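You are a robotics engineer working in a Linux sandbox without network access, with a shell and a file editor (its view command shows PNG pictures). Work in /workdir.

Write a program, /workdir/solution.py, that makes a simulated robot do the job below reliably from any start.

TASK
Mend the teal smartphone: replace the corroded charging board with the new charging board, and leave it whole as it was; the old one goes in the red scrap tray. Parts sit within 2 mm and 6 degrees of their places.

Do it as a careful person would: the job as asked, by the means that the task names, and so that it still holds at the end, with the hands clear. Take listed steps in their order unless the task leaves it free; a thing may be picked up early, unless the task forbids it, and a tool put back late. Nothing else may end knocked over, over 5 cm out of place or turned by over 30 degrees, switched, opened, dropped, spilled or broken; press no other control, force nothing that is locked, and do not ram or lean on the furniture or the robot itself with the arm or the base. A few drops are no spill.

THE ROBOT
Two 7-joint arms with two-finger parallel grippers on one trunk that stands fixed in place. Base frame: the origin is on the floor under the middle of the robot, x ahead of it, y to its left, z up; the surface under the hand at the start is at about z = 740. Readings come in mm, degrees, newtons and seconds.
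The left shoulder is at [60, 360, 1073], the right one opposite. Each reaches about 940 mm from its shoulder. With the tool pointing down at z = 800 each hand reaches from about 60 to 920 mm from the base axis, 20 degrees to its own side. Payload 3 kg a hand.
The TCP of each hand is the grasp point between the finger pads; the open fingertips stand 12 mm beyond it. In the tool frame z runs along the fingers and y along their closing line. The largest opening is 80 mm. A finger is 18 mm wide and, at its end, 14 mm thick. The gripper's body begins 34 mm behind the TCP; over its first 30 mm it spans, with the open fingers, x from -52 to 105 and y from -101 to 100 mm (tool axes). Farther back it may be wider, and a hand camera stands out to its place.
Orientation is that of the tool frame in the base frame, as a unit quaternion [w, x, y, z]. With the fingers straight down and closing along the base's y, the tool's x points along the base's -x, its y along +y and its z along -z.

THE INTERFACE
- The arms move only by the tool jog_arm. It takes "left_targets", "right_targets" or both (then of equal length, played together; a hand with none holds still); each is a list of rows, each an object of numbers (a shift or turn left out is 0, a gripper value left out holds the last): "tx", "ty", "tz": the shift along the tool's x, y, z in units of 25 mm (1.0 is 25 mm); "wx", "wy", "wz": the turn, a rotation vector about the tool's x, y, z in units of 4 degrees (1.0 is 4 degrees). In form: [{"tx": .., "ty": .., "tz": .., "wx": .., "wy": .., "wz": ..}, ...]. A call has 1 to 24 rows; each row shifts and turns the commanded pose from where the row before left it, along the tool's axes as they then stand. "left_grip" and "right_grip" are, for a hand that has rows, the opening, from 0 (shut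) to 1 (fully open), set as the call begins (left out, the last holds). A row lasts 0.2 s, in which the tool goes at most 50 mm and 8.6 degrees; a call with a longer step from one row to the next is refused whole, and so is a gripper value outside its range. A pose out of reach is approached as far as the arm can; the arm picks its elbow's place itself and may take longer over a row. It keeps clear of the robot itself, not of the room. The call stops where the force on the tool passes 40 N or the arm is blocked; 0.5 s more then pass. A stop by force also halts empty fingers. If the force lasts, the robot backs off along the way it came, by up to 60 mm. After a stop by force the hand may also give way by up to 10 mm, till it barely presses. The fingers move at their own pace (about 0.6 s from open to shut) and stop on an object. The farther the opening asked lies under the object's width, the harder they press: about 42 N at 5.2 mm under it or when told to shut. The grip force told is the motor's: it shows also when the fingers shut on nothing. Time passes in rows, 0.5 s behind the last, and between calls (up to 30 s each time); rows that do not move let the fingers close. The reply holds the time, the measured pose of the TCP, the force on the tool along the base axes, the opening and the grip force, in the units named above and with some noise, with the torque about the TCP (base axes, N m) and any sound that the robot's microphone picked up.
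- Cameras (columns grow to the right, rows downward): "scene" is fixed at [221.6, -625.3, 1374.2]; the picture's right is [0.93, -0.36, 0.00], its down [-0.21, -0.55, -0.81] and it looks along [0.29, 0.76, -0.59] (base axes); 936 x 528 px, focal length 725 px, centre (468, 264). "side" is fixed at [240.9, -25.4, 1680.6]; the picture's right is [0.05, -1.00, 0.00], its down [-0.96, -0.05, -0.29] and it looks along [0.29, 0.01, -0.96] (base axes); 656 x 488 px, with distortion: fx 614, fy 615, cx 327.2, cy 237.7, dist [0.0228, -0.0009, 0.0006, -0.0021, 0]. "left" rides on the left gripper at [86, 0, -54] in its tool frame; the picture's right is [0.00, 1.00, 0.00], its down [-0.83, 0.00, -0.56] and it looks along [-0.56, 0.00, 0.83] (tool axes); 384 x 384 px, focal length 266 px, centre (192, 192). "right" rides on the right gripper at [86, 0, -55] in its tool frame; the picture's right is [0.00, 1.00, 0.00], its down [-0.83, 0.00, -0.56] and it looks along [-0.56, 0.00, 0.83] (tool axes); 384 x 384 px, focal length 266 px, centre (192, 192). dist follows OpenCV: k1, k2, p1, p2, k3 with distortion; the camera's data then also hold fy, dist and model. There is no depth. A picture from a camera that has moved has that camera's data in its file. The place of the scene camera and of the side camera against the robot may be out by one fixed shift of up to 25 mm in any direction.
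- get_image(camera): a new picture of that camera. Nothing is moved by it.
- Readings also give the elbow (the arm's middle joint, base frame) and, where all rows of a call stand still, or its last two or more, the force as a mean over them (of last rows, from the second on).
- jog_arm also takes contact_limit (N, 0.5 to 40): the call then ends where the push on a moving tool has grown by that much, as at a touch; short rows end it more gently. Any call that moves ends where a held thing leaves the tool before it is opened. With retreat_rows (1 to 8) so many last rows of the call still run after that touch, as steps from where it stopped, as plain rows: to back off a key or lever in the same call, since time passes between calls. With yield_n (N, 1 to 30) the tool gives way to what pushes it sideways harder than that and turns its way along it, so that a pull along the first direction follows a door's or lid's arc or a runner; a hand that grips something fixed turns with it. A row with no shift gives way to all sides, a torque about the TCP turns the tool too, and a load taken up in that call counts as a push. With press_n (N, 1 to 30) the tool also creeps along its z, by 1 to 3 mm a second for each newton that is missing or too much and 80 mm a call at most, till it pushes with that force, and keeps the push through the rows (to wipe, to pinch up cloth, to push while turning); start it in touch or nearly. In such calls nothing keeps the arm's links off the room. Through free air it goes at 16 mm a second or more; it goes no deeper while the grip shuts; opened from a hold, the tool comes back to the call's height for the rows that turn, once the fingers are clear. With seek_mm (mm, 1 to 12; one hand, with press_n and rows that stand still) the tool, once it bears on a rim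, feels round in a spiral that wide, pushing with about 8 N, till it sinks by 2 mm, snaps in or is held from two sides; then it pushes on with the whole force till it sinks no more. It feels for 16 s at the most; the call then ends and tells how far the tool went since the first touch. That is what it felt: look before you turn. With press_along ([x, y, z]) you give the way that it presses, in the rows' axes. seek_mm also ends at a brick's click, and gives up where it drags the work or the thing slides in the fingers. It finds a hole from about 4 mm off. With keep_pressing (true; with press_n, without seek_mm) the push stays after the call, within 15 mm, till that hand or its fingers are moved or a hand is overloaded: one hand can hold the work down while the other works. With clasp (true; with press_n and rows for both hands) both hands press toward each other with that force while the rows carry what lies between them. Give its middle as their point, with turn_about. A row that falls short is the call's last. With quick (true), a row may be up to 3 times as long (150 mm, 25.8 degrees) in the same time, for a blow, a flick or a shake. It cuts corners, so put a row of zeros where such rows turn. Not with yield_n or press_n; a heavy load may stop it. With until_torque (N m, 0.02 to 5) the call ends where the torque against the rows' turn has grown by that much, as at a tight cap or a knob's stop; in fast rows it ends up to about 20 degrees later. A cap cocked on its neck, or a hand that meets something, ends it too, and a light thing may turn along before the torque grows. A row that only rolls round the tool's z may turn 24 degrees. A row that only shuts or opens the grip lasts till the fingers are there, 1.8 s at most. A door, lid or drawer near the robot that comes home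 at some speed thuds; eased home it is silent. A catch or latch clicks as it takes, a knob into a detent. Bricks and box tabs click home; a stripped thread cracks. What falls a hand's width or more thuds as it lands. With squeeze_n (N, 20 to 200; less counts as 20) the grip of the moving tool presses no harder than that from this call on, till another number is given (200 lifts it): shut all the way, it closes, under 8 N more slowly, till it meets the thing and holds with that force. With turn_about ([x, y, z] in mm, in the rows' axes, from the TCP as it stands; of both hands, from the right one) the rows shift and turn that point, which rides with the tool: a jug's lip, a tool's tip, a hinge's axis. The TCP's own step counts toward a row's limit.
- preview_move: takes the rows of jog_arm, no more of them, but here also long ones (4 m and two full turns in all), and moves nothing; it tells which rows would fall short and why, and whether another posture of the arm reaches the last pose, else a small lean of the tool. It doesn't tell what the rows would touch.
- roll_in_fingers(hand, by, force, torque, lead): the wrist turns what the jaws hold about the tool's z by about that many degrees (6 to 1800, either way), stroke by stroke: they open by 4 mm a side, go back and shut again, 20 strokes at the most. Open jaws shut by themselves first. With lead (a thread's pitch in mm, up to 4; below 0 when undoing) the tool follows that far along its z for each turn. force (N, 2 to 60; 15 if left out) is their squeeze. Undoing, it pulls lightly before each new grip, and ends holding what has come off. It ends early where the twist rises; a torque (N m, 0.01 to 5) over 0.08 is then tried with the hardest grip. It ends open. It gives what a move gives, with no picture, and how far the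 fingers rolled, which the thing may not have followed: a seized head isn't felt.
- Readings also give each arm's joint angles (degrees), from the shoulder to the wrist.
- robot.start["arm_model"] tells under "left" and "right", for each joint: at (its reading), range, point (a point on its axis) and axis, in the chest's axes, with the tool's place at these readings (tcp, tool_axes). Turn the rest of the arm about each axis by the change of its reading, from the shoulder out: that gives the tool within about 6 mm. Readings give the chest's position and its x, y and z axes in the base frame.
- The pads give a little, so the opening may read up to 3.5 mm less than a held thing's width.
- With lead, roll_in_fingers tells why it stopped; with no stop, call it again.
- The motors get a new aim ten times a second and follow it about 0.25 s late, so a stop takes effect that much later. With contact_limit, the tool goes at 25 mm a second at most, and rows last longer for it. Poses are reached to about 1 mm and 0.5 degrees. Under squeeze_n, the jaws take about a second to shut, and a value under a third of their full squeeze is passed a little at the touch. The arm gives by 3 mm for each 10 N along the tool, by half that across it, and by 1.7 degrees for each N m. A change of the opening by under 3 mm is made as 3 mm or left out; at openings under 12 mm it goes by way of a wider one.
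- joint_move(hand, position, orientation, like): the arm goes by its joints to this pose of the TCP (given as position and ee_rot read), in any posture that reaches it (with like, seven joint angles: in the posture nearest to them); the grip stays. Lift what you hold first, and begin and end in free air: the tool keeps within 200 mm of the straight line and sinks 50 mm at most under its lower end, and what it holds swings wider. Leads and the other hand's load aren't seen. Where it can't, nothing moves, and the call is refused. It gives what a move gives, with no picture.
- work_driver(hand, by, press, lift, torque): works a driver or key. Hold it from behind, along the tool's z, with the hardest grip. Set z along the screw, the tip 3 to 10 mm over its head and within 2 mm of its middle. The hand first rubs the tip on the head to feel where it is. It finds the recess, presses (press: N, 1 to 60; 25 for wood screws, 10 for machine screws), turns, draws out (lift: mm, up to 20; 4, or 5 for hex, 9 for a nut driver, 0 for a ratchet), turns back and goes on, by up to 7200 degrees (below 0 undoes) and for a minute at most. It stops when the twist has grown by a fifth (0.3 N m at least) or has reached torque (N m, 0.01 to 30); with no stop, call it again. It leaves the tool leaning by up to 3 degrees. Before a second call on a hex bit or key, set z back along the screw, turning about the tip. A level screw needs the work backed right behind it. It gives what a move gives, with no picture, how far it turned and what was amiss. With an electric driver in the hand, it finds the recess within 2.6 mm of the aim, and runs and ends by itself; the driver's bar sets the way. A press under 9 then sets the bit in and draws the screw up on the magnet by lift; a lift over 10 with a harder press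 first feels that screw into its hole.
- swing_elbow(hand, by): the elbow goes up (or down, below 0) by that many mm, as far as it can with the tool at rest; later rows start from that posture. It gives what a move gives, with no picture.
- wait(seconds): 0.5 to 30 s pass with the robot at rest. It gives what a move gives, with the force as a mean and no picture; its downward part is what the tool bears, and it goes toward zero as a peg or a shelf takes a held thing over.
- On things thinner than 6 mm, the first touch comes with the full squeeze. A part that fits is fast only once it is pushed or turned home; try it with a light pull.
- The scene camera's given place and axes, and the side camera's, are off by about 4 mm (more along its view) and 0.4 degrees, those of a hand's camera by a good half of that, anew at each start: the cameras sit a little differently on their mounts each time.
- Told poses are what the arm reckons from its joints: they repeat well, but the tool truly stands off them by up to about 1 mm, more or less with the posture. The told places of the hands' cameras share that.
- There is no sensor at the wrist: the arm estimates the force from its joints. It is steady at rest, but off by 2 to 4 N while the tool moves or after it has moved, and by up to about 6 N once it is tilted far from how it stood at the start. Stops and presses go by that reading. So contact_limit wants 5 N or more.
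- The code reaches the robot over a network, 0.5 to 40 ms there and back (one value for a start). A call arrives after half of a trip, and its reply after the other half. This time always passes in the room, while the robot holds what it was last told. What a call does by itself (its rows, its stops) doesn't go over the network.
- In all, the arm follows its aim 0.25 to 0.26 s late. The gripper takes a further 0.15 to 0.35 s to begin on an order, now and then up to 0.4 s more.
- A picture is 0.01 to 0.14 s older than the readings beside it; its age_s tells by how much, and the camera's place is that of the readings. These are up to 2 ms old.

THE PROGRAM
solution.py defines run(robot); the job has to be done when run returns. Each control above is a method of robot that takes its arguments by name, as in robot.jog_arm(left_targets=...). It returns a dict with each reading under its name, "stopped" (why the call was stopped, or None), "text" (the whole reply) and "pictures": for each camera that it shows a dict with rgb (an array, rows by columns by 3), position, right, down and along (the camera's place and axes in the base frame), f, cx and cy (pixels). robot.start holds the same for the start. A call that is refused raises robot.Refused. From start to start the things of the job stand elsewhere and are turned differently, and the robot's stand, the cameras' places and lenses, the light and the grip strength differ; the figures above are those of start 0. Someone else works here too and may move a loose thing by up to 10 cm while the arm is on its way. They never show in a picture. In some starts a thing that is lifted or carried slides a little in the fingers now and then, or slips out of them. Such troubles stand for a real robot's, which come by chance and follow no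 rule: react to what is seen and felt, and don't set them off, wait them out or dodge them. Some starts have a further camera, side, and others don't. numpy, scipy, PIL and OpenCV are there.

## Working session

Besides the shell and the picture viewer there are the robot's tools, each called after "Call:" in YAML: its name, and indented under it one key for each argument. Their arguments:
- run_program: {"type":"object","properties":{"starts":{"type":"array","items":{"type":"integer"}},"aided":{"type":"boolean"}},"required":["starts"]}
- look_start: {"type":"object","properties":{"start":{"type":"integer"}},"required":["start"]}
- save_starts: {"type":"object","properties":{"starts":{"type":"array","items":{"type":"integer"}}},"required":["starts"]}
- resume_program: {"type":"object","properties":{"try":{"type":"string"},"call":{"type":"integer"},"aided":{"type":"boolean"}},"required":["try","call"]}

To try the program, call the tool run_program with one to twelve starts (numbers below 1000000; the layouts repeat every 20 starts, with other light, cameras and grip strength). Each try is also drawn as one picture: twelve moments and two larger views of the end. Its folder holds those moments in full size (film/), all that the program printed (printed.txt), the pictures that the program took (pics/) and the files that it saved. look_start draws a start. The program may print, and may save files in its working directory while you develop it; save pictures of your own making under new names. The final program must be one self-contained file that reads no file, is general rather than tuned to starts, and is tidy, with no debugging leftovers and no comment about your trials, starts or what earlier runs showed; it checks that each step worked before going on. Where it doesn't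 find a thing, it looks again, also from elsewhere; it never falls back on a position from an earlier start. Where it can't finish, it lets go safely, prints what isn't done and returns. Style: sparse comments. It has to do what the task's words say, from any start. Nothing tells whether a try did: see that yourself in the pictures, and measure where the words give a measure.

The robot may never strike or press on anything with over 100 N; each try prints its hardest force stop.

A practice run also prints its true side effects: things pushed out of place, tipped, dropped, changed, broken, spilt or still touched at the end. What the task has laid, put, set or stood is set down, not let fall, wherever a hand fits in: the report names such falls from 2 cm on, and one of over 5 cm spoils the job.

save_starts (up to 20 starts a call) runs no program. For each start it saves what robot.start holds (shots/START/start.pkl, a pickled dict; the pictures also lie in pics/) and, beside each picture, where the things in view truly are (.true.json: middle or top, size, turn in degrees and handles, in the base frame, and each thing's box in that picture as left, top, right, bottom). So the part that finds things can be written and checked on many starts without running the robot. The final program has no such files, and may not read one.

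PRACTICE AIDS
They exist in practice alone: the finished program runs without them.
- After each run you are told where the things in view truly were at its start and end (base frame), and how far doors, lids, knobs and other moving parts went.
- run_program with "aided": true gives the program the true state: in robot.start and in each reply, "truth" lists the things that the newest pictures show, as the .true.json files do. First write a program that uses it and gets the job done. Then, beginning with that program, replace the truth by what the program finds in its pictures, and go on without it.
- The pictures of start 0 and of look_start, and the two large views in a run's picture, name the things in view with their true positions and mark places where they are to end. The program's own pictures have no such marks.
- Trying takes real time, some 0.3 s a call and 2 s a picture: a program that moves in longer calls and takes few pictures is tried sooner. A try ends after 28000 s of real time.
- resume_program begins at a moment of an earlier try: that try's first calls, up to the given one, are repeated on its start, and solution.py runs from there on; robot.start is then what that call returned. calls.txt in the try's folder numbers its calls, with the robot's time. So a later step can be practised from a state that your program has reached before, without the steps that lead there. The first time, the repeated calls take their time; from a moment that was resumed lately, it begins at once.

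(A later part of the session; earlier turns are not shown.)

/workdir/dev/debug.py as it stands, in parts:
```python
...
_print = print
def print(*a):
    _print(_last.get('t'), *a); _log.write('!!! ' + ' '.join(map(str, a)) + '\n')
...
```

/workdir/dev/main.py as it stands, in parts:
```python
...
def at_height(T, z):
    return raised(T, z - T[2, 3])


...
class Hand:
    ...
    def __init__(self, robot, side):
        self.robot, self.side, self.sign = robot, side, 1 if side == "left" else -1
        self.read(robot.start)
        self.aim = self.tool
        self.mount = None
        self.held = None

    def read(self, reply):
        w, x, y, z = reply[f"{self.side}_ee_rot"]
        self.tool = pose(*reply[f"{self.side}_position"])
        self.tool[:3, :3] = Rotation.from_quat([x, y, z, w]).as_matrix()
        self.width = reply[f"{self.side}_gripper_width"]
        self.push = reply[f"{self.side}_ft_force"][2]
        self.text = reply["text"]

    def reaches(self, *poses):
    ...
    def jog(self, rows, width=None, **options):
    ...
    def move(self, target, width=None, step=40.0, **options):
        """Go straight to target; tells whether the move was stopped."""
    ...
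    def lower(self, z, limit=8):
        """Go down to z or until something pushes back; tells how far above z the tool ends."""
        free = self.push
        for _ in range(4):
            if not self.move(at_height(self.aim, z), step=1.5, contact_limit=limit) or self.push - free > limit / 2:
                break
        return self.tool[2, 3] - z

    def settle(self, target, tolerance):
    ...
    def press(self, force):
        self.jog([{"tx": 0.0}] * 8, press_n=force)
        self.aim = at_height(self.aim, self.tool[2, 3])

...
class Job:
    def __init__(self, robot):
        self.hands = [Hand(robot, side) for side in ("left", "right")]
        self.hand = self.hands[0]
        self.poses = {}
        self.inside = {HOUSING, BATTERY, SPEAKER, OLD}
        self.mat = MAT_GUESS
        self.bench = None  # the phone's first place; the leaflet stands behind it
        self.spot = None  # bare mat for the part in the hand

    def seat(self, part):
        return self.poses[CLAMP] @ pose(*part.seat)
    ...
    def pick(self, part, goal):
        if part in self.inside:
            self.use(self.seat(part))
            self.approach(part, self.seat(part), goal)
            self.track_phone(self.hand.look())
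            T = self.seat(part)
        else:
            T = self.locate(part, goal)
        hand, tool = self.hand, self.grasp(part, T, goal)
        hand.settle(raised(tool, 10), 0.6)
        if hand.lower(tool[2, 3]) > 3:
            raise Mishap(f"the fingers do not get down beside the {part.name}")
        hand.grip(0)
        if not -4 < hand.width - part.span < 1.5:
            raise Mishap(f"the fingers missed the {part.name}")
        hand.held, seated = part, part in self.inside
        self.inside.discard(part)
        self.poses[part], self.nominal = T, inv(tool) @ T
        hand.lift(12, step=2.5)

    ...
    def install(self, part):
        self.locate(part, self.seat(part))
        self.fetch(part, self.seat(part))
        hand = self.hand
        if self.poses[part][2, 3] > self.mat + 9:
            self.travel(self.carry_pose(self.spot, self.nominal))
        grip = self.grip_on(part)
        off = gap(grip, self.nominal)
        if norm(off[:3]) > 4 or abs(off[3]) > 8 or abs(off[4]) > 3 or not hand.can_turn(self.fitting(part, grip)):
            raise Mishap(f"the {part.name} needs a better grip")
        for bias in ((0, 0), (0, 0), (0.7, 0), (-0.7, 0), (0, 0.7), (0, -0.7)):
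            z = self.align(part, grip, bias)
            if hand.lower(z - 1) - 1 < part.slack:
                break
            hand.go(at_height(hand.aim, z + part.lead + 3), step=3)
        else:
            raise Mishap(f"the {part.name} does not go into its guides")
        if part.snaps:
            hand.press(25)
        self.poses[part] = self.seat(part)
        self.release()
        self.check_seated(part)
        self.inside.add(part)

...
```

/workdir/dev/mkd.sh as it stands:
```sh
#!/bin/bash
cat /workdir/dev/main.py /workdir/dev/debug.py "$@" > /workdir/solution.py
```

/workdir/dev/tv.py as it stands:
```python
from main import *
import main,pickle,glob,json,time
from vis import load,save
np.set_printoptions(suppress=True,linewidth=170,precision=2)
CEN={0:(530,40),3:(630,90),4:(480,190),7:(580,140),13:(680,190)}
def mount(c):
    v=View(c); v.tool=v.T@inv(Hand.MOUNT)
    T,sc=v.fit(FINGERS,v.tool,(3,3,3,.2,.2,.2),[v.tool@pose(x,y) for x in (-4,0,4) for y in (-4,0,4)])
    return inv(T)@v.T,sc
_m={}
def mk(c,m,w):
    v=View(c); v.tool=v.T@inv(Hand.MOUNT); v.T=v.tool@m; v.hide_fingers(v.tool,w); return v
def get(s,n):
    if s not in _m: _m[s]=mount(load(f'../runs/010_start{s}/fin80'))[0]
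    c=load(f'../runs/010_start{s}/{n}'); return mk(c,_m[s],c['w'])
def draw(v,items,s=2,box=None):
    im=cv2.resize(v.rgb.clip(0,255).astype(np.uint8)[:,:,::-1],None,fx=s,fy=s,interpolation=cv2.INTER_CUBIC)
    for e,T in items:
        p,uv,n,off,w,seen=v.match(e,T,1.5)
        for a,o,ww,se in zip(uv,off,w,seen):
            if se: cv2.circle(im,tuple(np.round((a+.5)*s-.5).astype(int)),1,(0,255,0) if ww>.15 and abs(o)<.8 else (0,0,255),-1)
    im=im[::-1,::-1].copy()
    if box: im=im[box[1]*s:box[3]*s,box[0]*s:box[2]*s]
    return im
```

```bash
cd /workdir; cat runs/012_start3/log.txt | cut -c1-170
```

```text
5.7 #4 grip 80 -> None w=80.0 z=1061.5
      pic1 fit fingers [(468.0,100.7,1063.4 y0.1 t0.0) 0.99] d=[-4.03  1.03  1.77 -0.02  0.02  0.03]
      pic2 find phone [(630.2,90.4,745.7 y0.1 t0.2) 0.94]
      pic3 fit phone [(630.0,90.3,745.8 y0.0 t0.3) 0.93] d=[-0.23 -0.16  0.12 -0.26 -0.34 -0.1 ]
9.6 #10 grip 80 -> None w=80.0 z=961.4
      pic4 fit fingers [(584.7,91.4,963.4 y0.1 t0.0) 0.99] d=[-4.02  1.02  1.78 -0.01  0.02  0.04]
      pic5 find phone [(630.0,90.5,746.0 y0.1 t0.0) 0.87]
10.8 #13 locate phone -> (630.0,90.5,746.0 y0.1 t0.0) 
      pic6 find new board [(581.1,-46.0,750.5 y0.2 t0.3) 0.93]
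      pic7 find new board [(580.3,-44.9,751.9 y0.2 t0.2) 0.92]
      pic7 fit new board [(580.3,-45.0,751.8 y0.2 t0.3) 0.92] d=[-0.   -0.05 -0.06 -0.08  0.19 -0.  ]
15.8 #17 locate new board -> (580.3,-44.9,751.9 y0.2 t0.0) 
      pic8 find scrap tray [(630.0,90.3,746.0 y0.0 t0.0) 0.00]
      pic9 find scrap tray [(670.0,90.3,746.0 y0.0 t0.0) 0.00]
      pic10 find scrap tray [(595.2,-125.0,745.4 y-18.7 t0.1) 0.63]
      pic11 find scrap tray [(599.3,-140.3,749.8 y-108.6 t0.0) 0.83]
      pic12 find scrap tray [(599.3,-139.7,750.2 y-108.6 t0.0) 0.83]
24.7 #27 locate scrap tray -> (599.3,-139.7,750.2 y-108.6 t0.0) 
26.8 #29 free_spot housing [] -> (639.8,192.5,746.0 y0.1 t0.0) 
      pic14 fit phone [(629.9,90.4,745.6 y0.1 t0.0) 0.65] d=[-0.03 -0.17 -0.33 -0.02 -0.    0.04]
29.4 #32 settle (629.9,90.4,787.6 y0.1 t0.0) 0.60 -> None err=[-0.38 -0.25 -0.15  0.23  0.    0.23]
31.4 #33 lower 777.65 -> 0.75 F=1.2
33.0 #34 grip 0 -> None w=59.3 z=778.6
34.6    ['heard: pop'] stopped=None z=789.7 F=[0.3, -0.3, -0.3] w=59.3
34.6 #35 pick housing (630.0,90.5,764.0 y0.1 t0.0) -> None 
40.2    [] stopped=stopped in row 6 (left hand): the force on the tool changed by as much as was asked; the commanded pose now lies on the row's line, as far along as the
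41.5    [] stopped=stopped in row 4 (left hand): the force on the tool changed by as much as was asked; the commanded pose now lies on the row's line, as far along as the
42.9    [] stopped=stopped in row 4 (left hand): the force on the tool changed by as much as was asked; the commanded pose now lies on the row's line, as far along as the
44.2    [] stopped=stopped in row 4 (left hand): the force on the tool changed by as much as was asked; the commanded pose now lies on the row's line, as far along as the
44.2 #42 lower 757.97 -> 7.53 F=2.5
45.3 #43 grip 66.20 -> None w=66.2 z=765.4
46.3 #44 lay housing -> None 
      pic15 find housing [(640.5,192.4,745.7 y-0.0 t0.2) 0.99]
      pic15 fit housing [(640.5,192.4,745.7 y-0.0 t0.3) 0.99] d=[ 0.   -0.   -0.    0.1  -0.02  0.01]
      pic15 fit housing [(640.4,192.4,745.8 y-0.0 t0.0) 0.98] d=[-0.02  0.   -0.2   0.02 -0.01 -0.  ]
47.5 #46 locate housing -> (640.4,192.4,745.8 y-0.0 t0.0) 
47.5 #46 set_aside housing -> None 
49.4 #48 free_spot battery [] -> (495.8,162.1,746.0 y0.1 t0.0) 
      pic17 fit phone [(630.1,91.0,746.0 y0.1 t0.0) 0.82] d=[ 0.18  0.62  0.31  0.02 -0.03  0.02]
52.1 #51 settle (621.1,91.0,788.8 y0.1 t0.0) 0.60 -> None err=[-0.1   0.25  0.65 -0.11  0.11  0.25]
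54.0 #52 lower 778.75 -> 0.25 F=1.9
55.6 #53 grip 0 -> None w=44.9 z=778.9
57.2 #54 pick battery (620.9,90.3,765.6 y0.1 t0.0) -> None 
63.7 #58 lower 757.97 -> 0.63 F=3.4
64.6 #59 grip 51.90 -> None w=51.9 z=757.8
65.5 #60 lay battery -> None 
      pic18 find battery [(496.7,162.1,745.2 y0.0 t0.3) 0.99]
      pic18 fit battery [(496.7,162.1,745.3 y0.0 t0.4) 0.99] d=[-0.01  0.    0.02  0.04  0.04  0.  ]
      pic18 fit battery [(496.7,162.1,745.3 y-0.0 t0.1) 0.99] d=[-0.05  0.01 -0.67  0.02  0.11 -0.03]
66.8 #62 locate battery -> (496.7,162.1,745.3 y-0.0 t0.0) 
66.8 #62 set_aside battery -> None 
68.5 #64 free_spot speaker [] -> (514.1,88.7,746.0 y0.1 t0.0) 
      pic20 fit phone [(630.0,90.5,745.9 y0.1 t0.1) 0.84] d=[-0.12 -0.45 -0.02  0.04  0.05  0.  ]
71.0 #67 settle (580.8,90.4,788.2 y0.1 t0.0) 0.60 -> None err=[-0.42  0.01 -0.06 -0.11  0.11  0.25]
73.0 #68 lower 778.24 -> 0.16 F=2.1
74.4 #69 grip 0 -> None w=49.0 z=778.5
75.9    ['heard: pop'] stopped=None z=790.5 F=[0.2, -0.6, 0.4] w=49.0
75.9 #70 pick speaker (580.9,90.9,765.0 y0.1 t0.0) -> None 
81.8    [] stopped=stopped in row 8 (left hand): the force on the tool changed by as much as was asked; the commanded pose now lies on the row's line, as far along as the
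82.5 #75 lower 757.97 -> 1.13 F=4.5
84.0 #76 grip 56.00 -> None w=56.0 z=758.0
84.9 #77 lay speaker -> None 
      pic21 find speaker [(513.7,88.4,745.6 y0.2 t1.9) 0.89]
      pic21 fit speaker [(514.3,88.5,745.2 y0.2 t4.2) 0.92] d=[ 0.55  0.02 -0.41 -0.   -2.3  -0.02]
      pic21 fit speaker [(513.2,88.4,745.8 y0.2 t0.0) 0.77] d=[-0.5  -0.01 -0.2  -0.   -0.03 -0.05]
86.1 #79 locate speaker -> (513.2,88.4,745.8 y0.2 t0.0) 
86.1 #79 set_aside speaker -> None 
      pic22 find scrap tray [(599.3,-140.1,749.6 y-108.6 t0.0) 0.84]
88.2 #81 locate scrap tray -> (599.3,-140.1,749.6 y-108.6 t0.0) 
      pic23 find corroded board [(580.6,-104.1,753.8 y-24.4 t0.5) 0.41]
90.4 #84 free_spot corroded board [] -> (514.2,16.3,746.0 y0.1 t0.0) 
      pic25 fit phone [(630.0,90.7,745.3 y0.3 t0.1) 0.98] d=[ 0.04  0.14 -0.6   0.06  0.05  0.14]
95.8 #89 settle (579.4,90.4,787.3 y-89.7 t0.0) 0.60 -> None err=[ 0.32  0.52 -0.66  0.   -0.32 -0.05]
97.7 #90 lower 777.34 -> 1.26 F=0.5
98.9 #91 grip 0 -> None w=12.9 z=778.6
100.4 #92 pick corroded board (599.3,-140.1,746.0 y0.1 t0.0) -> None 
      pic26 fit scrap tray [(600.7,-138.0,748.6 y-108.5 t0.0) 0.82] d=[ 1.33  2.16 -0.95  0.03  0.01  0.08]
107.3 #97 lower 761.97 -> 1.43 F=2.1
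108.8 #98 grip 19.90 -> None w=19.9 z=763.0
      pic27 find scrap tray [(599.2,-140.0,750.1 y71.4 t0.0) 0.84]
113.4 #102 locate scrap tray -> (599.2,-140.0,750.1 y71.4 t0.0) 
      pic28 find corroded board [(598.3,-140.3,752.6 y0.2 t0.4) 0.89]
113.4 #103 scrap  -> None 
      pic29 find new board [(580.5,-45.1,751.8 y-0.1 t0.2) 0.93]
      pic29 fit new board [(580.5,-45.2,751.7 y-0.1 t0.5) 0.93] d=[-0.01 -0.08 -0.09 -0.11  0.38 -0.01]
116.6 #105 locate new board (579.4,90.4,764.3 y0.3 t0.0) -> (580.5,-45.1,751.8 y-0.1 t0.0) 
119.7 #107 free_spot new board [] -> (542.7,-45.8,746.0 y0.3 t0.0) 
      pic31 find new board [(580.7,-45.0,751.7 y-0.1 t0.3) 0.92]
      pic31 fit new board [(580.7,-45.2,751.4 y-0.1 t0.7) 0.92] d=[-0.02 -0.22 -0.26 -0.26  0.4  -0.03]
122.9 #109 locate new board (579.4,90.4,764.3 y0.3 t0.0) -> (580.7,-45.0,751.7 y-0.1 t0.0) 
127.1 #114 settle (580.7,-45.0,774.7 y-90.1 t0.0) 0.60 -> None err=[ 0.08  0.62 -1.2  -0.24 -0.08 -0.11]
129.2 #115 lower 764.70 -> 1.20 F=0.9
130.3 #116 grip 0 -> None w=13.5 z=766.1
131.8 #117 pick new board (579.4,90.4,764.3 y0.3 t0.0) -> None 
      pic32 fit new board [(581.4,-44.4,764.7 y-0.2 t4.1) 0.90] d=[ 0.25  0.56 -0.2  -1.62  3.82 -0.21]
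131.8 #118 grip_on new board -> (0.6,0.2,13.2 y-89.8 t4.1) off=[ 0.56  0.25  0.2   3.81 -1.62  0.24]
      pic33 fit new board [(580.1,90.5,776.5 y0.2 t4.0) 0.87] d=[-0.04  0.08 -0.03  0.11  0.01  0.03]
      pic33 fit phone [(630.4,90.5,745.3 y0.3 t0.0) 0.98] d=[ 0.38 -0.16 -0.09  0.03  0.04  0.04]
142.2 #131 settle (579.0,89.3,784.9 y-89.5 t1.5) 0.30 -> None err=[-0.14 -0.23 -0.84 -0.16 -0.18  0.21]
      pic34 fit new board [(579.6,90.5,772.7 y0.3 t4.0) 0.88] d=[-0.03  0.08 -0.02  0.11  0.02  0.06]
      pic34 fit phone [(630.2,90.5,745.4 y0.2 t0.1) 0.99] d=[-0.22  0.02  0.16  0.03  0.04 -0.09]
142.2 #132 align new board (0.6,0.2,13.2 y-89.8 t4.1) [0 0] -> 777.92 
144.0 #133 lower 776.92 -> 1.58 F=1.2
145.4 #134 grip 20.50 -> None w=20.5 z=778.6
      pic35 fit phone [(630.3,90.7,745.4 y0.3 t0.0) 0.98] d=[ 0.12  0.16 -0.06  0.04  0.02  0.07]
      pic35 fit new board [(580.3,90.7,764.3 y0.1 t0.0) 0.89] d=[ 0.58  0.28 -0.02  0.    0.01 -0.21]
147.6 #137 check_seated new board -> None 
147.6 #137 install new board -> None 
      pic36 find speaker [(513.7,88.6,745.5 y0.0 t1.7) 0.92]
      pic36 fit speaker [(514.2,88.6,745.1 y0.0 t3.7) 0.93] d=[ 0.5   0.03 -0.4  -0.01 -1.98  0.  ]
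      pic36 fit speaker [(513.2,88.6,745.8 y0.1 t0.0) 0.83] d=[-0.54 -0.02 -0.15 -0.   -0.04  0.04]
150.6 #139 locate speaker (581.1,90.4,764.4 y0.3 t0.0) -> (513.2,88.6,745.8 y0.1 t0.0) 
      pic37 find speaker [(513.8,88.3,745.6 y0.1 t1.9) 0.92]
      pic37 fit speaker [(514.3,88.3,745.3 y0.2 t3.8) 0.93] d=[ 0.48  0.02 -0.36  0.15 -1.9   0.11]
      pic37 fit speaker [(513.3,88.3,745.8 y0.3 t0.0) 0.80] d=[-0.5  -0.01 -0.17 -0.   -0.03  0.23]
151.4 #141 locate speaker (581.1,90.4,764.4 y0.3 t0.0) -> (513.3,88.3,745.8 y0.3 t0.0) 
154.2 #144 settle (513.3,88.3,769.1 y0.3 t0.0) 0.60 -> None err=[ 0.23  0.17 -1.39  0.11  0.11  0.11]
156.1 #145 lower 759.11 -> 1.79 F=1.5
157.8 #146 grip 0 -> None w=49.0 z=760.9
159.3 #147 pick speaker (581.1,90.4,764.4 y0.3 t0.0) -> None 
      pic38 fit speaker [(514.1,87.7,756.9 y0.1 t3.1) 0.86] d=[ 0.85 -0.01 -2.22 -0.05 -3.   -0.11]
159.3 #148 grip_on speaker -> (-0.8,-0.0,15.5 y0.1 t3.0) off=[-0.85 -0.01  2.22  0.06 -3.    0.11]
!!! the speaker needs a better grip; trying again
163.8 #151 lower 757.97 -> 2.63 F=4.8
165.3 #152 grip 56.00 -> None w=56.0 z=759.3
166.2 #153 lay speaker -> None 
166.2 #153 recover  -> None 
      pic39 find phone [(629.8,90.4,746.0 y0.1 t0.0) 0.96]
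168.5 #156 locate phone -> (629.8,90.4,746.0 y0.1 t0.0) 
      pic40 find speaker [(514.2,88.0,745.5 y0.1 t1.8) 0.91]
      pic40 fit speaker [(514.8,88.0,745.1 y0.1 t3.9) 0.92] d=[ 0.56  0.02 -0.44  0.12 -2.1   0.  ]
      pic40 fit speaker [(513.6,88.0,745.9 y0.3 t0.0) 0.80] d=[-0.57 -0.   -0.15 -0.01 -0.03  0.23]
169.9 #158 locate speaker (580.7,90.2,765.0 y0.1 t0.0) -> (513.6,88.0,745.9 y0.3 t0.0) 
      pic41 find speaker [(514.5,88.0,745.5 y-0.0 t1.8) 0.91]
      pic41 fit speaker [(515.1,88.0,745.1 y0.1 t4.1) 0.93] d=[ 0.58  0.02 -0.44  0.06 -2.25  0.11]
      pic41 fit speaker [(514.0,88.0,745.8 y-0.1 t0.0) 0.81] d=[-0.48 -0.01 -0.18  0.   -0.03 -0.1 ]
170.8 #160 locate speaker (580.7,90.2,765.0 y0.1 t0.0) -> (514.0,88.0,745.8 y-0.1 t0.0) 
172.1 #161 settle (514.0,88.0,769.1 y-0.1 t0.0) 0.60 -> None err=[-0.38  0.39 -1.45  0.    0.    0.2 ]
174.1 #162 lower 759.15 -> 1.95 F=2.7
175.7 #163 grip 0 -> None w=49.0 z=761.1
177.2 #164 pick speaker (580.7,90.2,765.0 y0.1 t0.0) -> None 
      pic42 fit speaker [(514.8,87.6,757.0 y-0.1 t3.0) 0.86] d=[ 0.56 -0.02 -2.5  -0.33 -3.03  0.2 ]
177.2 #165 grip_on speaker -> (-0.6,-0.0,15.8 y-0.2 t3.0) off=[-0.56 -0.03  2.5   0.32 -3.03 -0.2 ]
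!!! the speaker needs a better grip; trying again
182.0    [] stopped=stopped in row 8 (left hand): the force on the tool changed by as much as was asked; the commanded pose now lies on the row's line, as far along as th
183.4    [] stopped=stopped in row 3 (left hand): the force on the tool changed by as much as was asked; the commanded pose now lies on the row's line, as far along as th
184.8    [] stopped=stopped in row 3 (left hand): the force on the tool changed by as much as was asked; the commanded pose now lies on the row's line, as far along as th
186.2    [] stopped=stopped in row 3 (left hand): the force on the tool changed by as much as was asked; the commanded pose now lies on the row's line, as far along as th
186.2 #171 lower 758.02 -> 3.18 F=2.7
187.3 #172 grip 56.00 -> None w=56.0 z=761.2
188.2 #173 lay speaker -> None 
188.2 #173 recover  -> None 
      pic43 find phone [(630.0,90.5,746.0 y0.1 t0.1) 0.96]
190.5 #176 locate phone -> (630.0,90.5,746.0 y0.1 t0.0) 
      pic44 find speaker [(514.4,87.6,745.4 y0.4 t1.9) 0.92]
      pic44 fit speaker [(514.9,87.6,745.0 y0.4 t4.0) 0.93] d=[ 0.5   0.02 -0.37  0.18 -2.08 -0.01]
      pic44 fit speaker [(513.9,87.6,745.8 y0.7 t0.0) 0.82] d=[-0.53 -0.01 -0.19 -0.01 -0.03  0.34]
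191.9 #178 locate speaker (580.8,90.4,765.0 y0.1 t0.0) -> (513.9,87.6,745.8 y0.7 t0.0) 
      pic45 find speaker [(514.6,87.5,745.7 y0.5 t1.8) 0.90]
      pic45 fit speaker [(515.1,87.5,745.3 y0.4 t3.8) 0.92] d=[ 0.48  0.02 -0.36  0.06 -1.97 -0.08]
      pic45 fit speaker [(514.3,87.4,745.8 y0.5 t0.0) 0.80] d=[-0.26 -0.01 -0.16 -0.   -0.03  0.02]
192.8 #180 locate speaker (580.8,90.4,765.0 y0.1 t0.0) -> (514.3,87.4,745.8 y0.5 t0.0) 
194.1 #181 settle (514.3,87.4,769.1 y0.5 t0.0) 0.60 -> None err=[-0.07  0.34  0.51 -0.11 -0.12 -0.15]
196.0 #182 lower 759.11 -> 0.09 F=1.7
197.7 #183 grip 0 -> None w=49.0 z=759.2
199.2 #184 pick speaker (580.8,90.4,765.0 y0.1 t0.0) -> None 
      pic46 fit speaker [(514.8,86.7,757.3 y0.6 t2.8) 0.86] d=[-0.03 -0.02 -0.53 -0.21 -2.82 -0.15]
199.2 #185 grip_on speaker -> (0.0,-0.0,13.8 y0.1 t2.8) off=[ 0.03 -0.02  0.53  0.25 -2.82  0.15]
      pic47 fit speaker [(581.7,90.0,775.6 y0.1 t0.1) 0.82] d=[-0.02  0.01  0.01 -0.03 -0.01  0.03]
      pic47 fit phone [(630.3,90.7,745.6 y0.1 t0.1) 0.87] d=[ 0.21  0.13 -0.34  0.02  0.06  0.03]
218.0 #210 settle (581.6,90.4,785.6 y0.3 t2.8) 0.30 -> None err=[-0.51 -0.15  1.02  0.04  0.15  0.05]
      pic48 fit speaker [(581.5,90.5,771.2 y0.1 t0.0) 0.87] d=[ 0.01  0.01 -0.   -0.01 -0.01  0.01]
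      pic48 fit phone [(630.2,90.6,745.7 y0.2 t0.1) 0.99] d=[-0.05 -0.06  0.07  0.03  0.1   0.01]
221.7 #216 settle (581.7,90.5,785.2 y0.3 t2.9) 0.30 -> None err=[-0.23  0.03  0.43  0.02  0.23  0.06]
      pic49 fit speaker [(581.5,90.5,771.3 y0.1 t0.0) 0.86] d=[ 0.01  0.01  0.   -0.02 -0.01  0.02]
      pic49 fit phone [(630.2,90.6,745.6 y0.1 t0.1) 0.99] d=[-0.05  0.03 -0.12  0.02  0.09 -0.02]
238.7 #240 settle (581.4,90.5,785.2 y0.3 t2.9) 0.30 -> None err=[0.11 0.29 0.6  0.02 0.25 0.04]
      pic50 fit speaker [(580.7,90.0,771.0 y0.1 t0.0) 0.81] d=[-0.04  0.01  0.02 -0.03 -0.02  0.03]
      pic50 fit phone [(630.2,90.6,745.5 y0.2 t0.1) 0.99] d=[ 0.05 -0.07 -0.05  0.03  0.08  0.02]
245.4 #250 settle (581.6,90.6,785.3 y0.3 t2.9) 0.30 -> None err=[-0.02  0.4   0.07  0.    0.34  0.06]
245.4 #250 align speaker (0.0,-0.0,13.8 y0.1 t2.8) [0 0] -> 778.27 
247.1 #251 lower 777.27 -> 2.03 F=6.6
249.2    ['heard: snap'] stopped=None z=778.1 F=[-8.8, 3.7, 25.2] w=49.0
249.2 #252 press 25 -> None z=778.1 F=25.2
251.5 #253 grip 56.00 -> None w=56.0 z=778.1
!!! the hand did not get where it should; trying again
253.6 #255 grip 63.00 -> None w=63.0 z=787.4
254.5 #256 recover  -> None 
      pic51 find phone [(629.8,90.2,745.8 y0.1 t0.0) 0.99]
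255.7 #258 locate phone -> (629.8,90.2,745.8 y0.1 t0.0) 
      pic52 find speaker [(581.2,89.9,764.7 y0.2 t0.2) 0.90]
      pic52 fit speaker [(581.3,89.9,764.7 y0.2 t0.4) 0.90] d=[ 0.02  0.   -0.01  0.01 -0.15 -0.01]
256.9 #260 locate speaker (580.6,90.1,764.8 y0.1 t0.0) -> (581.2,89.9,764.7 y0.2 t0.0) 
258.6 #262 free_spot speaker [] -> (513.8,87.9,745.8 y0.1 t0.0) 
      pic54 find speaker [(581.2,90.5,764.5 y0.0 t0.2) 0.93]
      pic54 fit speaker [(581.2,90.5,764.5 y0.0 t0.3) 0.93] d=[ 0.01 -0.   -0.   -0.01 -0.12 -0.01]
260.3 #264 locate speaker (580.6,90.1,764.8 y0.1 t0.0) -> (581.2,90.5,764.5 y0.0 t0.0) 
262.9 #267 settle (581.2,90.5,787.8 y0.0 t0.0) 0.60 -> None err=[-0.22 -0.   -0.49 -0.11 -0.   -0.07]
264.8 #268 lower 777.81 -> 0.59 F=1.5
266.5 #269 grip 0 -> None w=49.0 z=778.4
268.0    ['heard: pop'] stopped=None z=794.1 F=[-0.2, -0.5, 0.0] w=49.0
268.0 #270 pick speaker (580.6,90.1,764.8 y0.1 t0.0) -> None 
      pic55 fit speaker [(514.2,88.4,775.6 y0.2 t4.7) 0.92] d=[-0.67  0.01 -3.65 -0.13  4.75  0.05]
270.1 #273 grip_on speaker -> (0.7,-0.0,16.9 y-0.0 t4.8) off=[ 0.67 -0.01  3.65  0.12  4.75 -0.03]
!!! the speaker needs a better grip; trying again
274.7    [] stopped=stopped in row 8 (left hand): the force on the tool changed by as much as was asked; the commanded pose now lies on the row's line, as far along as th
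276.0    [] stopped=stopped in row 3 (left hand): the force on the tool changed by as much as was asked; the commanded pose now lies on the row's line, as far along as th
277.3    [] stopped=stopped in row 3 (left hand): the force on the tool changed by as much as was asked; the commanded pose now lies on the row's line, as far along as th
278.6    [] stopped=stopped in row 3 (left hand): the force on the tool changed by as much as was asked; the commanded pose now lies on the row's line, as far along as th
278.6 #279 lower 757.80 -> 4.10 F=2.2
279.8 #280 grip 56.00 -> None w=55.9 z=761.8
280.7 #281 lay speaker -> None 
280.7 #281 recover  -> None 
      pic56 find phone [(628.6,90.8,746.0 y-0.0 t0.0) 0.99]
282.8 #284 locate phone -> (628.6,90.8,746.0 y-0.0 t0.0) 
      pic57 find speaker [(513.7,88.3,745.5 y-0.1 t1.7) 0.91]
      pic57 fit speaker [(514.1,88.3,745.2 y0.2 t3.5) 0.92] d=[ 0.43  0.02 -0.33  0.33 -1.74  0.27]
      pic57 fit speaker [(513.1,88.2,745.9 y-0.2 t0.0) 0.84] d=[-0.57 -0.03 -0.13  0.   -0.04 -0.14]
284.2 #286 locate speaker (579.4,90.8,765.0 y-0.0 t0.0) -> (513.1,88.2,745.9 y-0.2 t0.0) 
      pic58 find speaker [(514.1,88.4,745.5 y0.3 t1.8) 0.91]
      pic58 fit speaker [(514.5,88.4,745.2 y0.5 t3.5) 0.92] d=[ 0.45  0.02 -0.34  0.22 -1.72  0.15]
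      pic58 fit speaker [(513.6,88.4,745.8 y0.4 t0.0) 0.83] d=[-0.48 -0.02 -0.17 -0.   -0.04  0.12]
285.1 #288 locate speaker (579.4,90.8,765.0 y-0.0 t0.0) -> (513.6,88.4,745.8 y0.4 t0.0) 
286.3 #289 settle (513.6,88.4,769.1 y0.4 t0.0) 0.60 -> None err=[-0.42 -0.03 -0.37 -0.23 -0.23 -0.13]
288.3 #290 lower 759.13 -> 0.27 F=0.3
289.9 #291 grip 0 -> None w=49.0 z=759.3
291.4 #292 pick speaker (579.4,90.8,765.0 y-0.0 t0.0) -> None 
      pic59 fit speaker [(514.7,88.7,757.0 y0.2 t2.9) 0.86] d=[ 0.19 -0.02 -0.76 -0.17 -3.11 -0.41]
291.4 #293 grip_on speaker -> (-0.2,-0.0,14.1 y0.4 t3.1) off=[-0.2  -0.03  0.76  0.2  -3.11  0.39]
!!! the speaker needs a better grip; trying again
296.0 #296 lower 758.01 -> 1.09 F=5.7
297.9 #297 grip 56.00 -> None w=56.0 z=759.1
298.8 #298 lay speaker -> None 
298.8 #298 recover  -> None 
      pic60 find phone [(629.4,91.0,745.6 y180.0 t0.1) 0.91]
301.1 #301 locate phone -> (629.4,91.0,745.6 y-0.0 t0.0) 
      pic61 find speaker [(513.4,88.8,745.7 y-0.3 t1.9) 0.90]
      pic61 fit speaker [(513.9,88.8,745.4 y-0.2 t3.8) 0.91] d=[ 0.48  0.02 -0.35  0.16 -1.95  0.1 ]
      pic61 fit speaker [(513.5,88.8,745.6 y-0.1 t0.0) 0.79] d=[ 0.04  0.    0.01  0.   -0.03  0.17]
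302.7 #303 locate speaker (580.2,91.0,764.6 y-0.0 t0.0) -> (513.5,88.8,745.6 y-0.1 t0.0) 
      pic62 find speaker [(513.3,88.8,745.6 y-0.2 t1.8) 0.90]
      pic62 fit speaker [(513.8,88.8,745.2 y-0.2 t3.6) 0.91] d=[ 0.47  0.01 -0.37  0.09 -1.79 -0.03]
      pic62 fit speaker [(513.2,88.8,745.5 y-0.1 t0.0) 0.82] d=[-0.19 -0.   -0.01 -0.   -0.04  0.09]
303.6 #305 locate speaker (580.2,91.0,764.6 y-0.0 t0.0) -> (513.2,88.8,745.5 y-0.1 t0.0) 
306.4 #308 settle (513.2,88.8,768.8 y-0.1 t0.0) 0.60 -> None err=[ 0.16  0.33  0.14 -0.23 -0.23 -0.19]
308.3 #309 lower 758.84 -> 0.66 F=1.5
309.9 #310 grip 0 -> None w=49.0 z=759.5
311.5 #311 pick speaker (580.2,91.0,764.6 y-0.0 t0.0) -> None 
      pic63 fit speaker [(513.6,89.0,757.0 y-0.1 t3.1) 0.86] d=[ 0.27  0.01 -0.87  0.   -3.33 -0.21]
311.5 #312 grip_on speaker -> (-0.3,0.0,14.2 y0.2 t3.3) off=[-0.27  0.    0.87  0.   -3.33  0.19]
!!! the speaker needs a better grip; trying again
316.2    [] stopped=stopped in row 8 (left hand): the force on the tool changed by as much as was asked; the commanded pose now lies on the row's line, as far along as th
317.2 #316 lower 757.56 -> 1.54 F=7.3
319.0 #317 grip 56.00 -> None w=56.0 z=759.1
320.0 #318 lay speaker -> None 
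320.0 #318 recover  -> None 
      pic64 find phone [(628.8,90.8,745.9 y-0.0 t0.0) 0.98]
323.0 #321 locate phone -> (628.8,90.8,745.9 y-0.0 t0.0) 
      pic65 find speaker [(514.6,89.1,745.5 y-0.3 t1.6) 0.90]
      pic65 fit speaker [(515.0,89.1,745.3 y-0.4 t3.2) 0.91] d=[ 0.35  0.01 -0.28 -0.03 -1.63 -0.02]
      pic65 fit speaker [(514.3,89.1,745.8 y-0.1 t0.0) 0.85] d=[-0.38 -0.01 -0.15 -0.   -0.05  0.21]
325.2 #323 locate speaker (579.6,90.8,764.9 y-0.0 t0.0) -> (514.3,89.1,745.8 y-0.1 t0.0) 
      pic66 find speaker [(514.5,89.0,745.6 y-0.2 t1.8) 0.92]
      pic66 fit speaker [(515.0,89.0,745.3 y-0.2 t3.5) 0.92] d=[ 0.45  0.01 -0.35  0.05 -1.7   0.06]
      pic66 fit speaker [(514.2,89.0,745.8 y-0.4 t0.0) 0.84] d=[-0.34 -0.01 -0.14  0.   -0.04 -0.11]
326.1 #325 locate speaker (579.6,90.8,764.9 y-0.0 t0.0) -> (514.2,89.0,745.8 y-0.4 t0.0) 
328.9 #328 settle (514.2,89.0,769.1 y-0.4 t0.0) 0.60 -> None err=[-0.09 -0.    0.11 -0.23 -0.23 -0.01]
330.9 #329 lower 759.11 -> 0.49 F=1.4
332.5 #330 grip 0 -> None w=49.0 z=759.5
334.1 #331 pick speaker (579.6,90.8,764.9 y-0.0 t0.0) -> None 
      pic67 fit speaker [(514.8,88.6,757.1 y-0.6 t3.1) 0.85] d=[ 0.37 -0.06 -1.02 -0.65 -3.31 -0.15]
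334.1 #332 grip_on speaker -> (-0.4,-0.1,14.3 y0.1 t3.4) off=[-0.38 -0.06  1.02  0.62 -3.31  0.13]
!!! the speaker needs a better grip; trying again
338.6 #335 lower 757.95 -> 1.65 F=4.4
339.8 #336 grip 56.00 -> None w=56.0 z=758.2
340.7 #337 lay speaker -> None 
340.7 #337 recover  -> None 
      pic68 find phone [(629.2,90.9,745.8 y0.0 t0.0) 0.98]
342.9 #340 locate phone -> (629.2,90.9,745.8 y0.0 t0.0) 
      pic69 find speaker [(515.5,89.0,745.9 y0.1 t1.7) 0.91]
      pic69 fit speaker [(515.9,89.0,745.6 y0.2 t3.7) 0.93] d=[ 0.47  0.02 -0.36  0.17 -1.95  0.13]
      pic69 fit speaker [(515.3,89.0,745.8 y0.3 t0.0) 0.81] d=[-0.2  -0.01  0.02  0.   -0.03  0.19]
344.4 #342 locate speaker (580.0,90.9,764.8 y0.0 t0.0) -> (515.3,89.0,745.8 y0.3 t0.0) 
      pic70 find speaker [(515.6,89.2,745.8 y0.0 t1.8) 0.92]
      pic70 fit speaker [(516.1,89.2,745.4 y0.5 t3.9) 0.93] d=[ 0.49  0.03 -0.34  0.28 -2.02  0.5 ]
      pic70 fit speaker [(515.3,89.2,745.7 y0.7 t0.0) 0.79] d=[-0.34  0.   -0.09 -0.01 -0.03  0.74]
345.3 #344 locate speaker (580.0,90.9,764.8 y0.0 t0.0) -> (515.3,89.2,745.7 y0.7 t0.0) 
348.1 #347 settle (515.3,89.2,769.0 y0.7 t0.0) 0.60 -> None err=[ 0.48  0.17 -0.16 -0.34 -0.23  0.17]
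350.0 #348 lower 759.04 -> 0.46 F=1.5
351.8 #349 grip 0 -> None w=49.0 z=759.5
353.4 #350 pick speaker (580.0,90.9,764.8 y0.0 t0.0) -> None 
      pic71 fit speaker [(515.8,89.0,757.8 y0.5 t2.9) 0.86] d=[ 0.71  0.01 -0.8  -0.03 -3.03 -0.4 ]
353.4 #351 grip_on speaker -> (-0.7,-0.0,14.1 y0.4 t3.0) off=[-0.72 -0.    0.8   0.07 -3.03  0.39]
!!! the speaker needs a better grip; trying again
```

```bash
cd /workdir; sed -n 250,258p runs/012_start3/calls.txt | cut -c1-600; ls runs; cat dev/show.py
```

```text
250 245.4 s jog_arm
251 247.1 s jog_arm
252 249.2 s jog_arm
253 251.5 s jog_arm
254 252.5 s jog_arm
255 253.6 s jog_arm
256 254.5 s jog_arm
257 255.7 s jog_arm
258 255.7 s get_image
002_start0
003_start0
004_start0
005_start0
006_start0
007_start0
008_start0
009_start0
010_start0
010_start13
010_start14
010_start3
010_start4
010_start7
011_start0
012_start3
from tv import *
import sys
def views(run):
    out={}
    for d in pickle.load(open(glob.glob(f'/workdir/runs/{run}*')[0]+'/views.pkl','rb')):
        v=View.__new__(View); v.__dict__.update(d); v.rgb=d['rgb'].astype(np.float32); out[d['n']]=v
    return out
if __name__=='__main__':
    V=views(sys.argv[1]); ns=[int(a) for a in sys.argv[2:]] or list(V)
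    s=2 if len(ns)<=6 else 1; ims=[]
    for n in ns:
        v=V[n]; last={name:(e,T) for name,e,T in v.items}
        im=draw(v,list(last.values()),s); cv2.putText(im,str(n),(5,18),0,.6,(0,255,255),2); ims.append(im)
    save(ims,cols=min(len(ns),3 if s==2 else 5))
```

```bash
cd /workdir; cat > dev/x1.py <<'EOF'

def run(robot):
    h = Hand(robot, "left")
    def J(tag, rows, **k):
        r = robot.jog_arm(left_targets=rows, **k); h.read(r)
        _print(tag, r['left_position'], r['left_ft_force'], r['left_gripper_width'], '|', ' / '.join(l for l in r['text'].split('\n') if not l.startswith(('left_','right_','chest','t:')))[:700])
    J('press', [{"tx":0.0}]*8, press_n=25)
    J('still', [{"tx":0.0}]*3)
    J('relax', [{"tx":0.0}]*8, press_n=1)
    J('still', [{"tx":0.0}]*3)
    J('open', [{"tx":0.0}], left_grip=0.7)
    J('up', [{"tz":-0.4}]*2)
EOF
bash dev/mkd.sh dev/x1.py
```

```text
(no output)
```

Call:
resume_program:
  try: "012_start3"
  call: 251

```text
start 3: the program ran to its end; ended at 256 s after 6 calls; force stops 0; side effects: none; picture: runs/013_start3/film.png
truly, at the start (base frame, mm): new charging board middle [580.0, -45.0, 755.0], turned -90.0 degrees; teal housing middle [630.0, 90.0, 768.0], turned -90.0 degrees; mend scrap top [601.0, -140.0, 750.0], turned -109.0 degrees; red scrap tray middle [601.0, -140.0, 756.0], turned -109.0 degrees; cream job board middle [600.0, 90.0, 759.0], turned -90.0 degrees; clamped smartphone middle [630.0, 90.0, 758.0], turned -90.0 degrees
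truly, at the end (base frame, mm): new charging board middle [580.0, 90.0, 767.0], turned -90.0 degrees; black battery pack middle [497.0, 162.0, 748.0], turned -90.0 degrees; black speaker unit middle [585.0, 90.0, 768.0], turned -90.0 degrees; teal housing middle [640.0, 192.0, 751.0], turned -90.0 degrees; corroded charging board middle [599.0, -141.0, 752.0], turned -90.0 degrees; mend scrap top [601.0, -140.0, 750.0], turned -109.0 degrees; cream job board middle [600.0, 90.0, 759.0], turned -90.0 degrees; clamped smartphone middle [630.0, 90.0, 758.0], turned -90.0 degrees; red scrap tray middle [601.0, -140.0, 756.0], turned -109.0 degrees; smartphone leaflet middle [886.0, 157.0, 873.0], turned -91.0 degrees
press [581.5, 90.3, 778.1] [-8.8, 3.7, 25.2] 49.0 | left joints allow a turn about the tool's z of: [270.0, -130.0] / heard: snap
still [581.6, 90.3, 778.0] [-8.7, 3.6, 24.9] 49.0 | left joints allow a turn about the tool's z of: [270.0, -130.0]
relax [581.6, 90.3, 778.0] [0.0, -0.9, 2.3] 49.0 | left joints allow a turn about the tool's z of: [270.0, -130.0]
still [581.6, 90.3, 778.0] [0.2, -0.9, 2.4] 49.0 | left joints allow a turn about the tool's z of: [270.0, -130.0]
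open [581.6, 90.3, 778.1] [0.7, -1.0, 2.4] 56.0 | left joints allow a turn about the tool's z of: [270.0, -130.0]
up [582.6, 90.3, 798.5] [0.5, -0.1, -0.9] 56.0 | left joints allow a turn about the tool's z of: [270.0, -130.0]
```

```bash
cd /workdir; python3 - <<'EOF'
import re
p='dev/main.py'; s=open(p).read()
s=s.replace('''        self.read(robot.start)
        self.aim = self.tool
''','''        self.snapped = False
        self.read(robot.start)
        self.aim = self.tool
''')
s=s.replace('''        self.text = reply["text"]
''','''        self.snapped |= any(line.startswith("heard") and "snap" in line for line in reply["text"].splitlines())
''')
s=s.replace('''        free = self.push
        for _ in range(4):
            if not self.move(at_height(self.aim, z), step=1.5, contact_limit=limit) or self.push - free > limit / 2:
                break
        return self.tool[2, 3] - z
''','''        free, stop = self.push, math.inf
        while self.move(at_height(self.aim, z), step=1.5, contact_limit=limit):
            if self.push - free > limit / 2 or self.tool[2, 3] > stop - 0.5:
                break
            stop = self.tool[2, 3]
        return self.tool[2, 3] - z
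''')
s=s.replace('''        self.jog([{"tx": 0.0}] * 8, press_n=force)
''','''        """Push along the fingers, then ease off."""
        for push in (force, 1):
            self.jog([{"tx": 0.0}] * 8, press_n=push)
''')
s=s.replace('''        self.spot = None  # bare mat for the part in the hand
''','''        self.spot = None  # bare mat for the part in the hand
        self.nominal = None  # that part's intended pose in the tool's frame
''')
s=s.replace("        hand.held, seated = part, part in self.inside\n","        hand.held = part\n")
s=s.replace("abs(off[3]) > 8 or abs(off[4]) > 3 or","abs(off[3]) > 8 or abs(off[4]) > 7 or")
s=s.replace('''        for bias in ((0, 0), (0, 0), (0.7, 0)''','''        hand.snapped = False
        for bias in ((0, 0), (0, 0), (0.7, 0)''')
s=s.replace('''            hand.press(25)
''','''            hand.press(25)
            print("snapped", hand.snapped)
''')
open(p,'w').write(s)
EOF
bash dev/mkd.sh
```

```text
(no output)
```

Call:
run_program:
  starts: [3,21,14]

```text
start 3: the program ran to its end; ended at 382 s after 410 calls; force stops 0; side effects: none; picture: runs/014_start3/film.png
truly, at the start (base frame, mm): new charging board middle [580.0, -45.0, 755.0], turned -90.0 degrees; teal housing middle [630.0, 90.0, 768.0], turned -90.0 degrees; mend scrap top [601.0, -140.0, 750.0], turned -109.0 degrees; red scrap tray middle [601.0, -140.0, 756.0], turned -109.0 degrees; cream job board middle [600.0, 90.0, 759.0], turned -90.0 degrees; clamped smartphone middle [630.0, 90.0, 758.0], turned -90.0 degrees
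truly, at the end (base frame, mm): new charging board middle [580.0, 89.0, 767.0], turned -90.0 degrees; teal housing middle [630.0, 90.0, 768.0], turned -90.0 degrees; corroded charging board middle [600.0, -141.0, 752.0], turned -90.0 degrees; mend scrap top [601.0, -140.0, 750.0], turned -109.0 degrees; clamped smartphone middle [630.0, 90.0, 758.0], turned -90.0 degrees; cream job board middle [600.0, 90.0, 759.0], turned -90.0 degrees; red scrap tray middle [601.0, -140.0, 756.0], turned -109.0 degrees; smartphone leaflet middle [886.0, 157.0, 873.0], turned -91.0 degrees
128.4 the new board needs a better grip; trying again
151.0 the new board needs a better grip; trying again
277.5 snapped True
377.3 snapped True
sounds ['pop', 'pop', 'snap', 'snap']

start 21: the program crashed; ended at 297 s after 257 calls; force stops 0; side effects: none; picture: runs/014_start21/film.png
truly, at the start (base frame, mm): new charging board middle [480.0, -45.0, 755.0], turned -90.0 degrees; teal housing middle [530.0, 90.0, 768.0], turned -90.0 degrees; mend scrap top [557.0, -50.0, 750.0], turned -5.0 degrees; red scrap tray middle [557.0, -50.0, 756.0], turned -5.0 degrees; clamped smartphone middle [530.0, 90.0, 758.0], turned -90.0 degrees; cream job board middle [500.0, 90.0, 759.0], turned -90.0 degrees; smartphone leaflet middle [807.0, 103.0, 873.0], turned -95.0 degrees
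truly, at the end (base frame, mm): new charging board middle [480.0, -45.0, 755.0], turned -90.0 degrees; black battery pack middle [394.0, 35.0, 748.0], turned -90.0 degrees; black speaker unit middle [416.0, 118.0, 749.0], turned -90.0 degrees; teal housing middle [541.0, 190.0, 751.0], turned -90.0 degrees; corroded charging board middle [380.0, 190.0, 748.0], turned -90.0 degrees; mend scrap top [557.0, -50.0, 750.0], turned -5.0 degrees; cream job board middle [500.0, 90.0, 759.0], turned -90.0 degrees; clamped smartphone middle [530.0, 90.0, 758.0], turned -90.0 degrees; red scrap tray middle [557.0, -50.0, 756.0], turned -5.0 degrees; smartphone leaflet middle [807.0, 103.0, 873.0], turned -95.0 degrees
99.2 the tray has moved; trying again
128.7 the tray has moved; trying again
162.1 the tray has moved; trying again
201.3 the fingers missed the corroded board; trying again
222.4 the fingers missed the corroded board; trying again
245.2 the fingers missed the corroded board; trying again
266.8 the fingers missed the corroded board; trying again
296.9 the fingers missed the corroded board; trying again
sounds ['pop', 'pop']
Traceback (most recent call last):
  File "solution.py", line 855, in run
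    _run(robot)
    ~~~~^^^^^^^
  File "solution.py", line 786, in run
    job.mend()
    ~~~~~~~~^^
  File "solution.py", line 779, in mend
    self.persist(self.scrap)
    ~~~~~~~~~~~~^^^^^^^^^^^^
  File "solution.py", line 771, in persist
    raise Mishap("too many tries")
<run_path>.Mishap: too many tries

start 14: the program ran to its end; ended at 253 s after 242 calls; force stops 0; side effects: none; picture: runs/014_start14/film.png
truly, at the start (base frame, mm): new charging board middle [630.0, -95.0, 755.0], turned -90.0 degrees; teal housing middle [680.0, 40.0, 768.0], turned -90.0 degrees; mend scrap top [714.0, -120.0, 750.0], turned -76.0 degrees; red scrap tray middle [714.0, -120.0, 756.0], turned -76.0 degrees; cream job board middle [650.0, 40.0, 759.0], turned -90.0 degrees; clamped smartphone middle [680.0, 40.0, 758.0], turned -90.0 degrees
truly, at the end (base frame, mm): new charging board middle [630.0, 40.0, 767.0], turned -90.0 degrees; teal housing middle [680.0, 40.0, 768.0], turned -90.0 degrees; corroded charging board middle [711.0, -118.0, 752.0], turned -90.0 degrees; mend scrap top [714.0, -120.0, 750.0], turned -76.0 degrees; clamped smartphone middle [680.0, 40.0, 758.0], turned -90.0 degrees; cream job board middle [650.0, 40.0, 759.0], turned -90.0 degrees; red scrap tray middle [714.0, -120.0, 756.0], turned -76.0 degrees; smartphone leaflet middle [952.0, -38.0, 873.0], turned -97.0 degrees
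169.5 snapped True
247.4 snapped True
sounds ['pop', 'pop', 'snap', 'snap']
```

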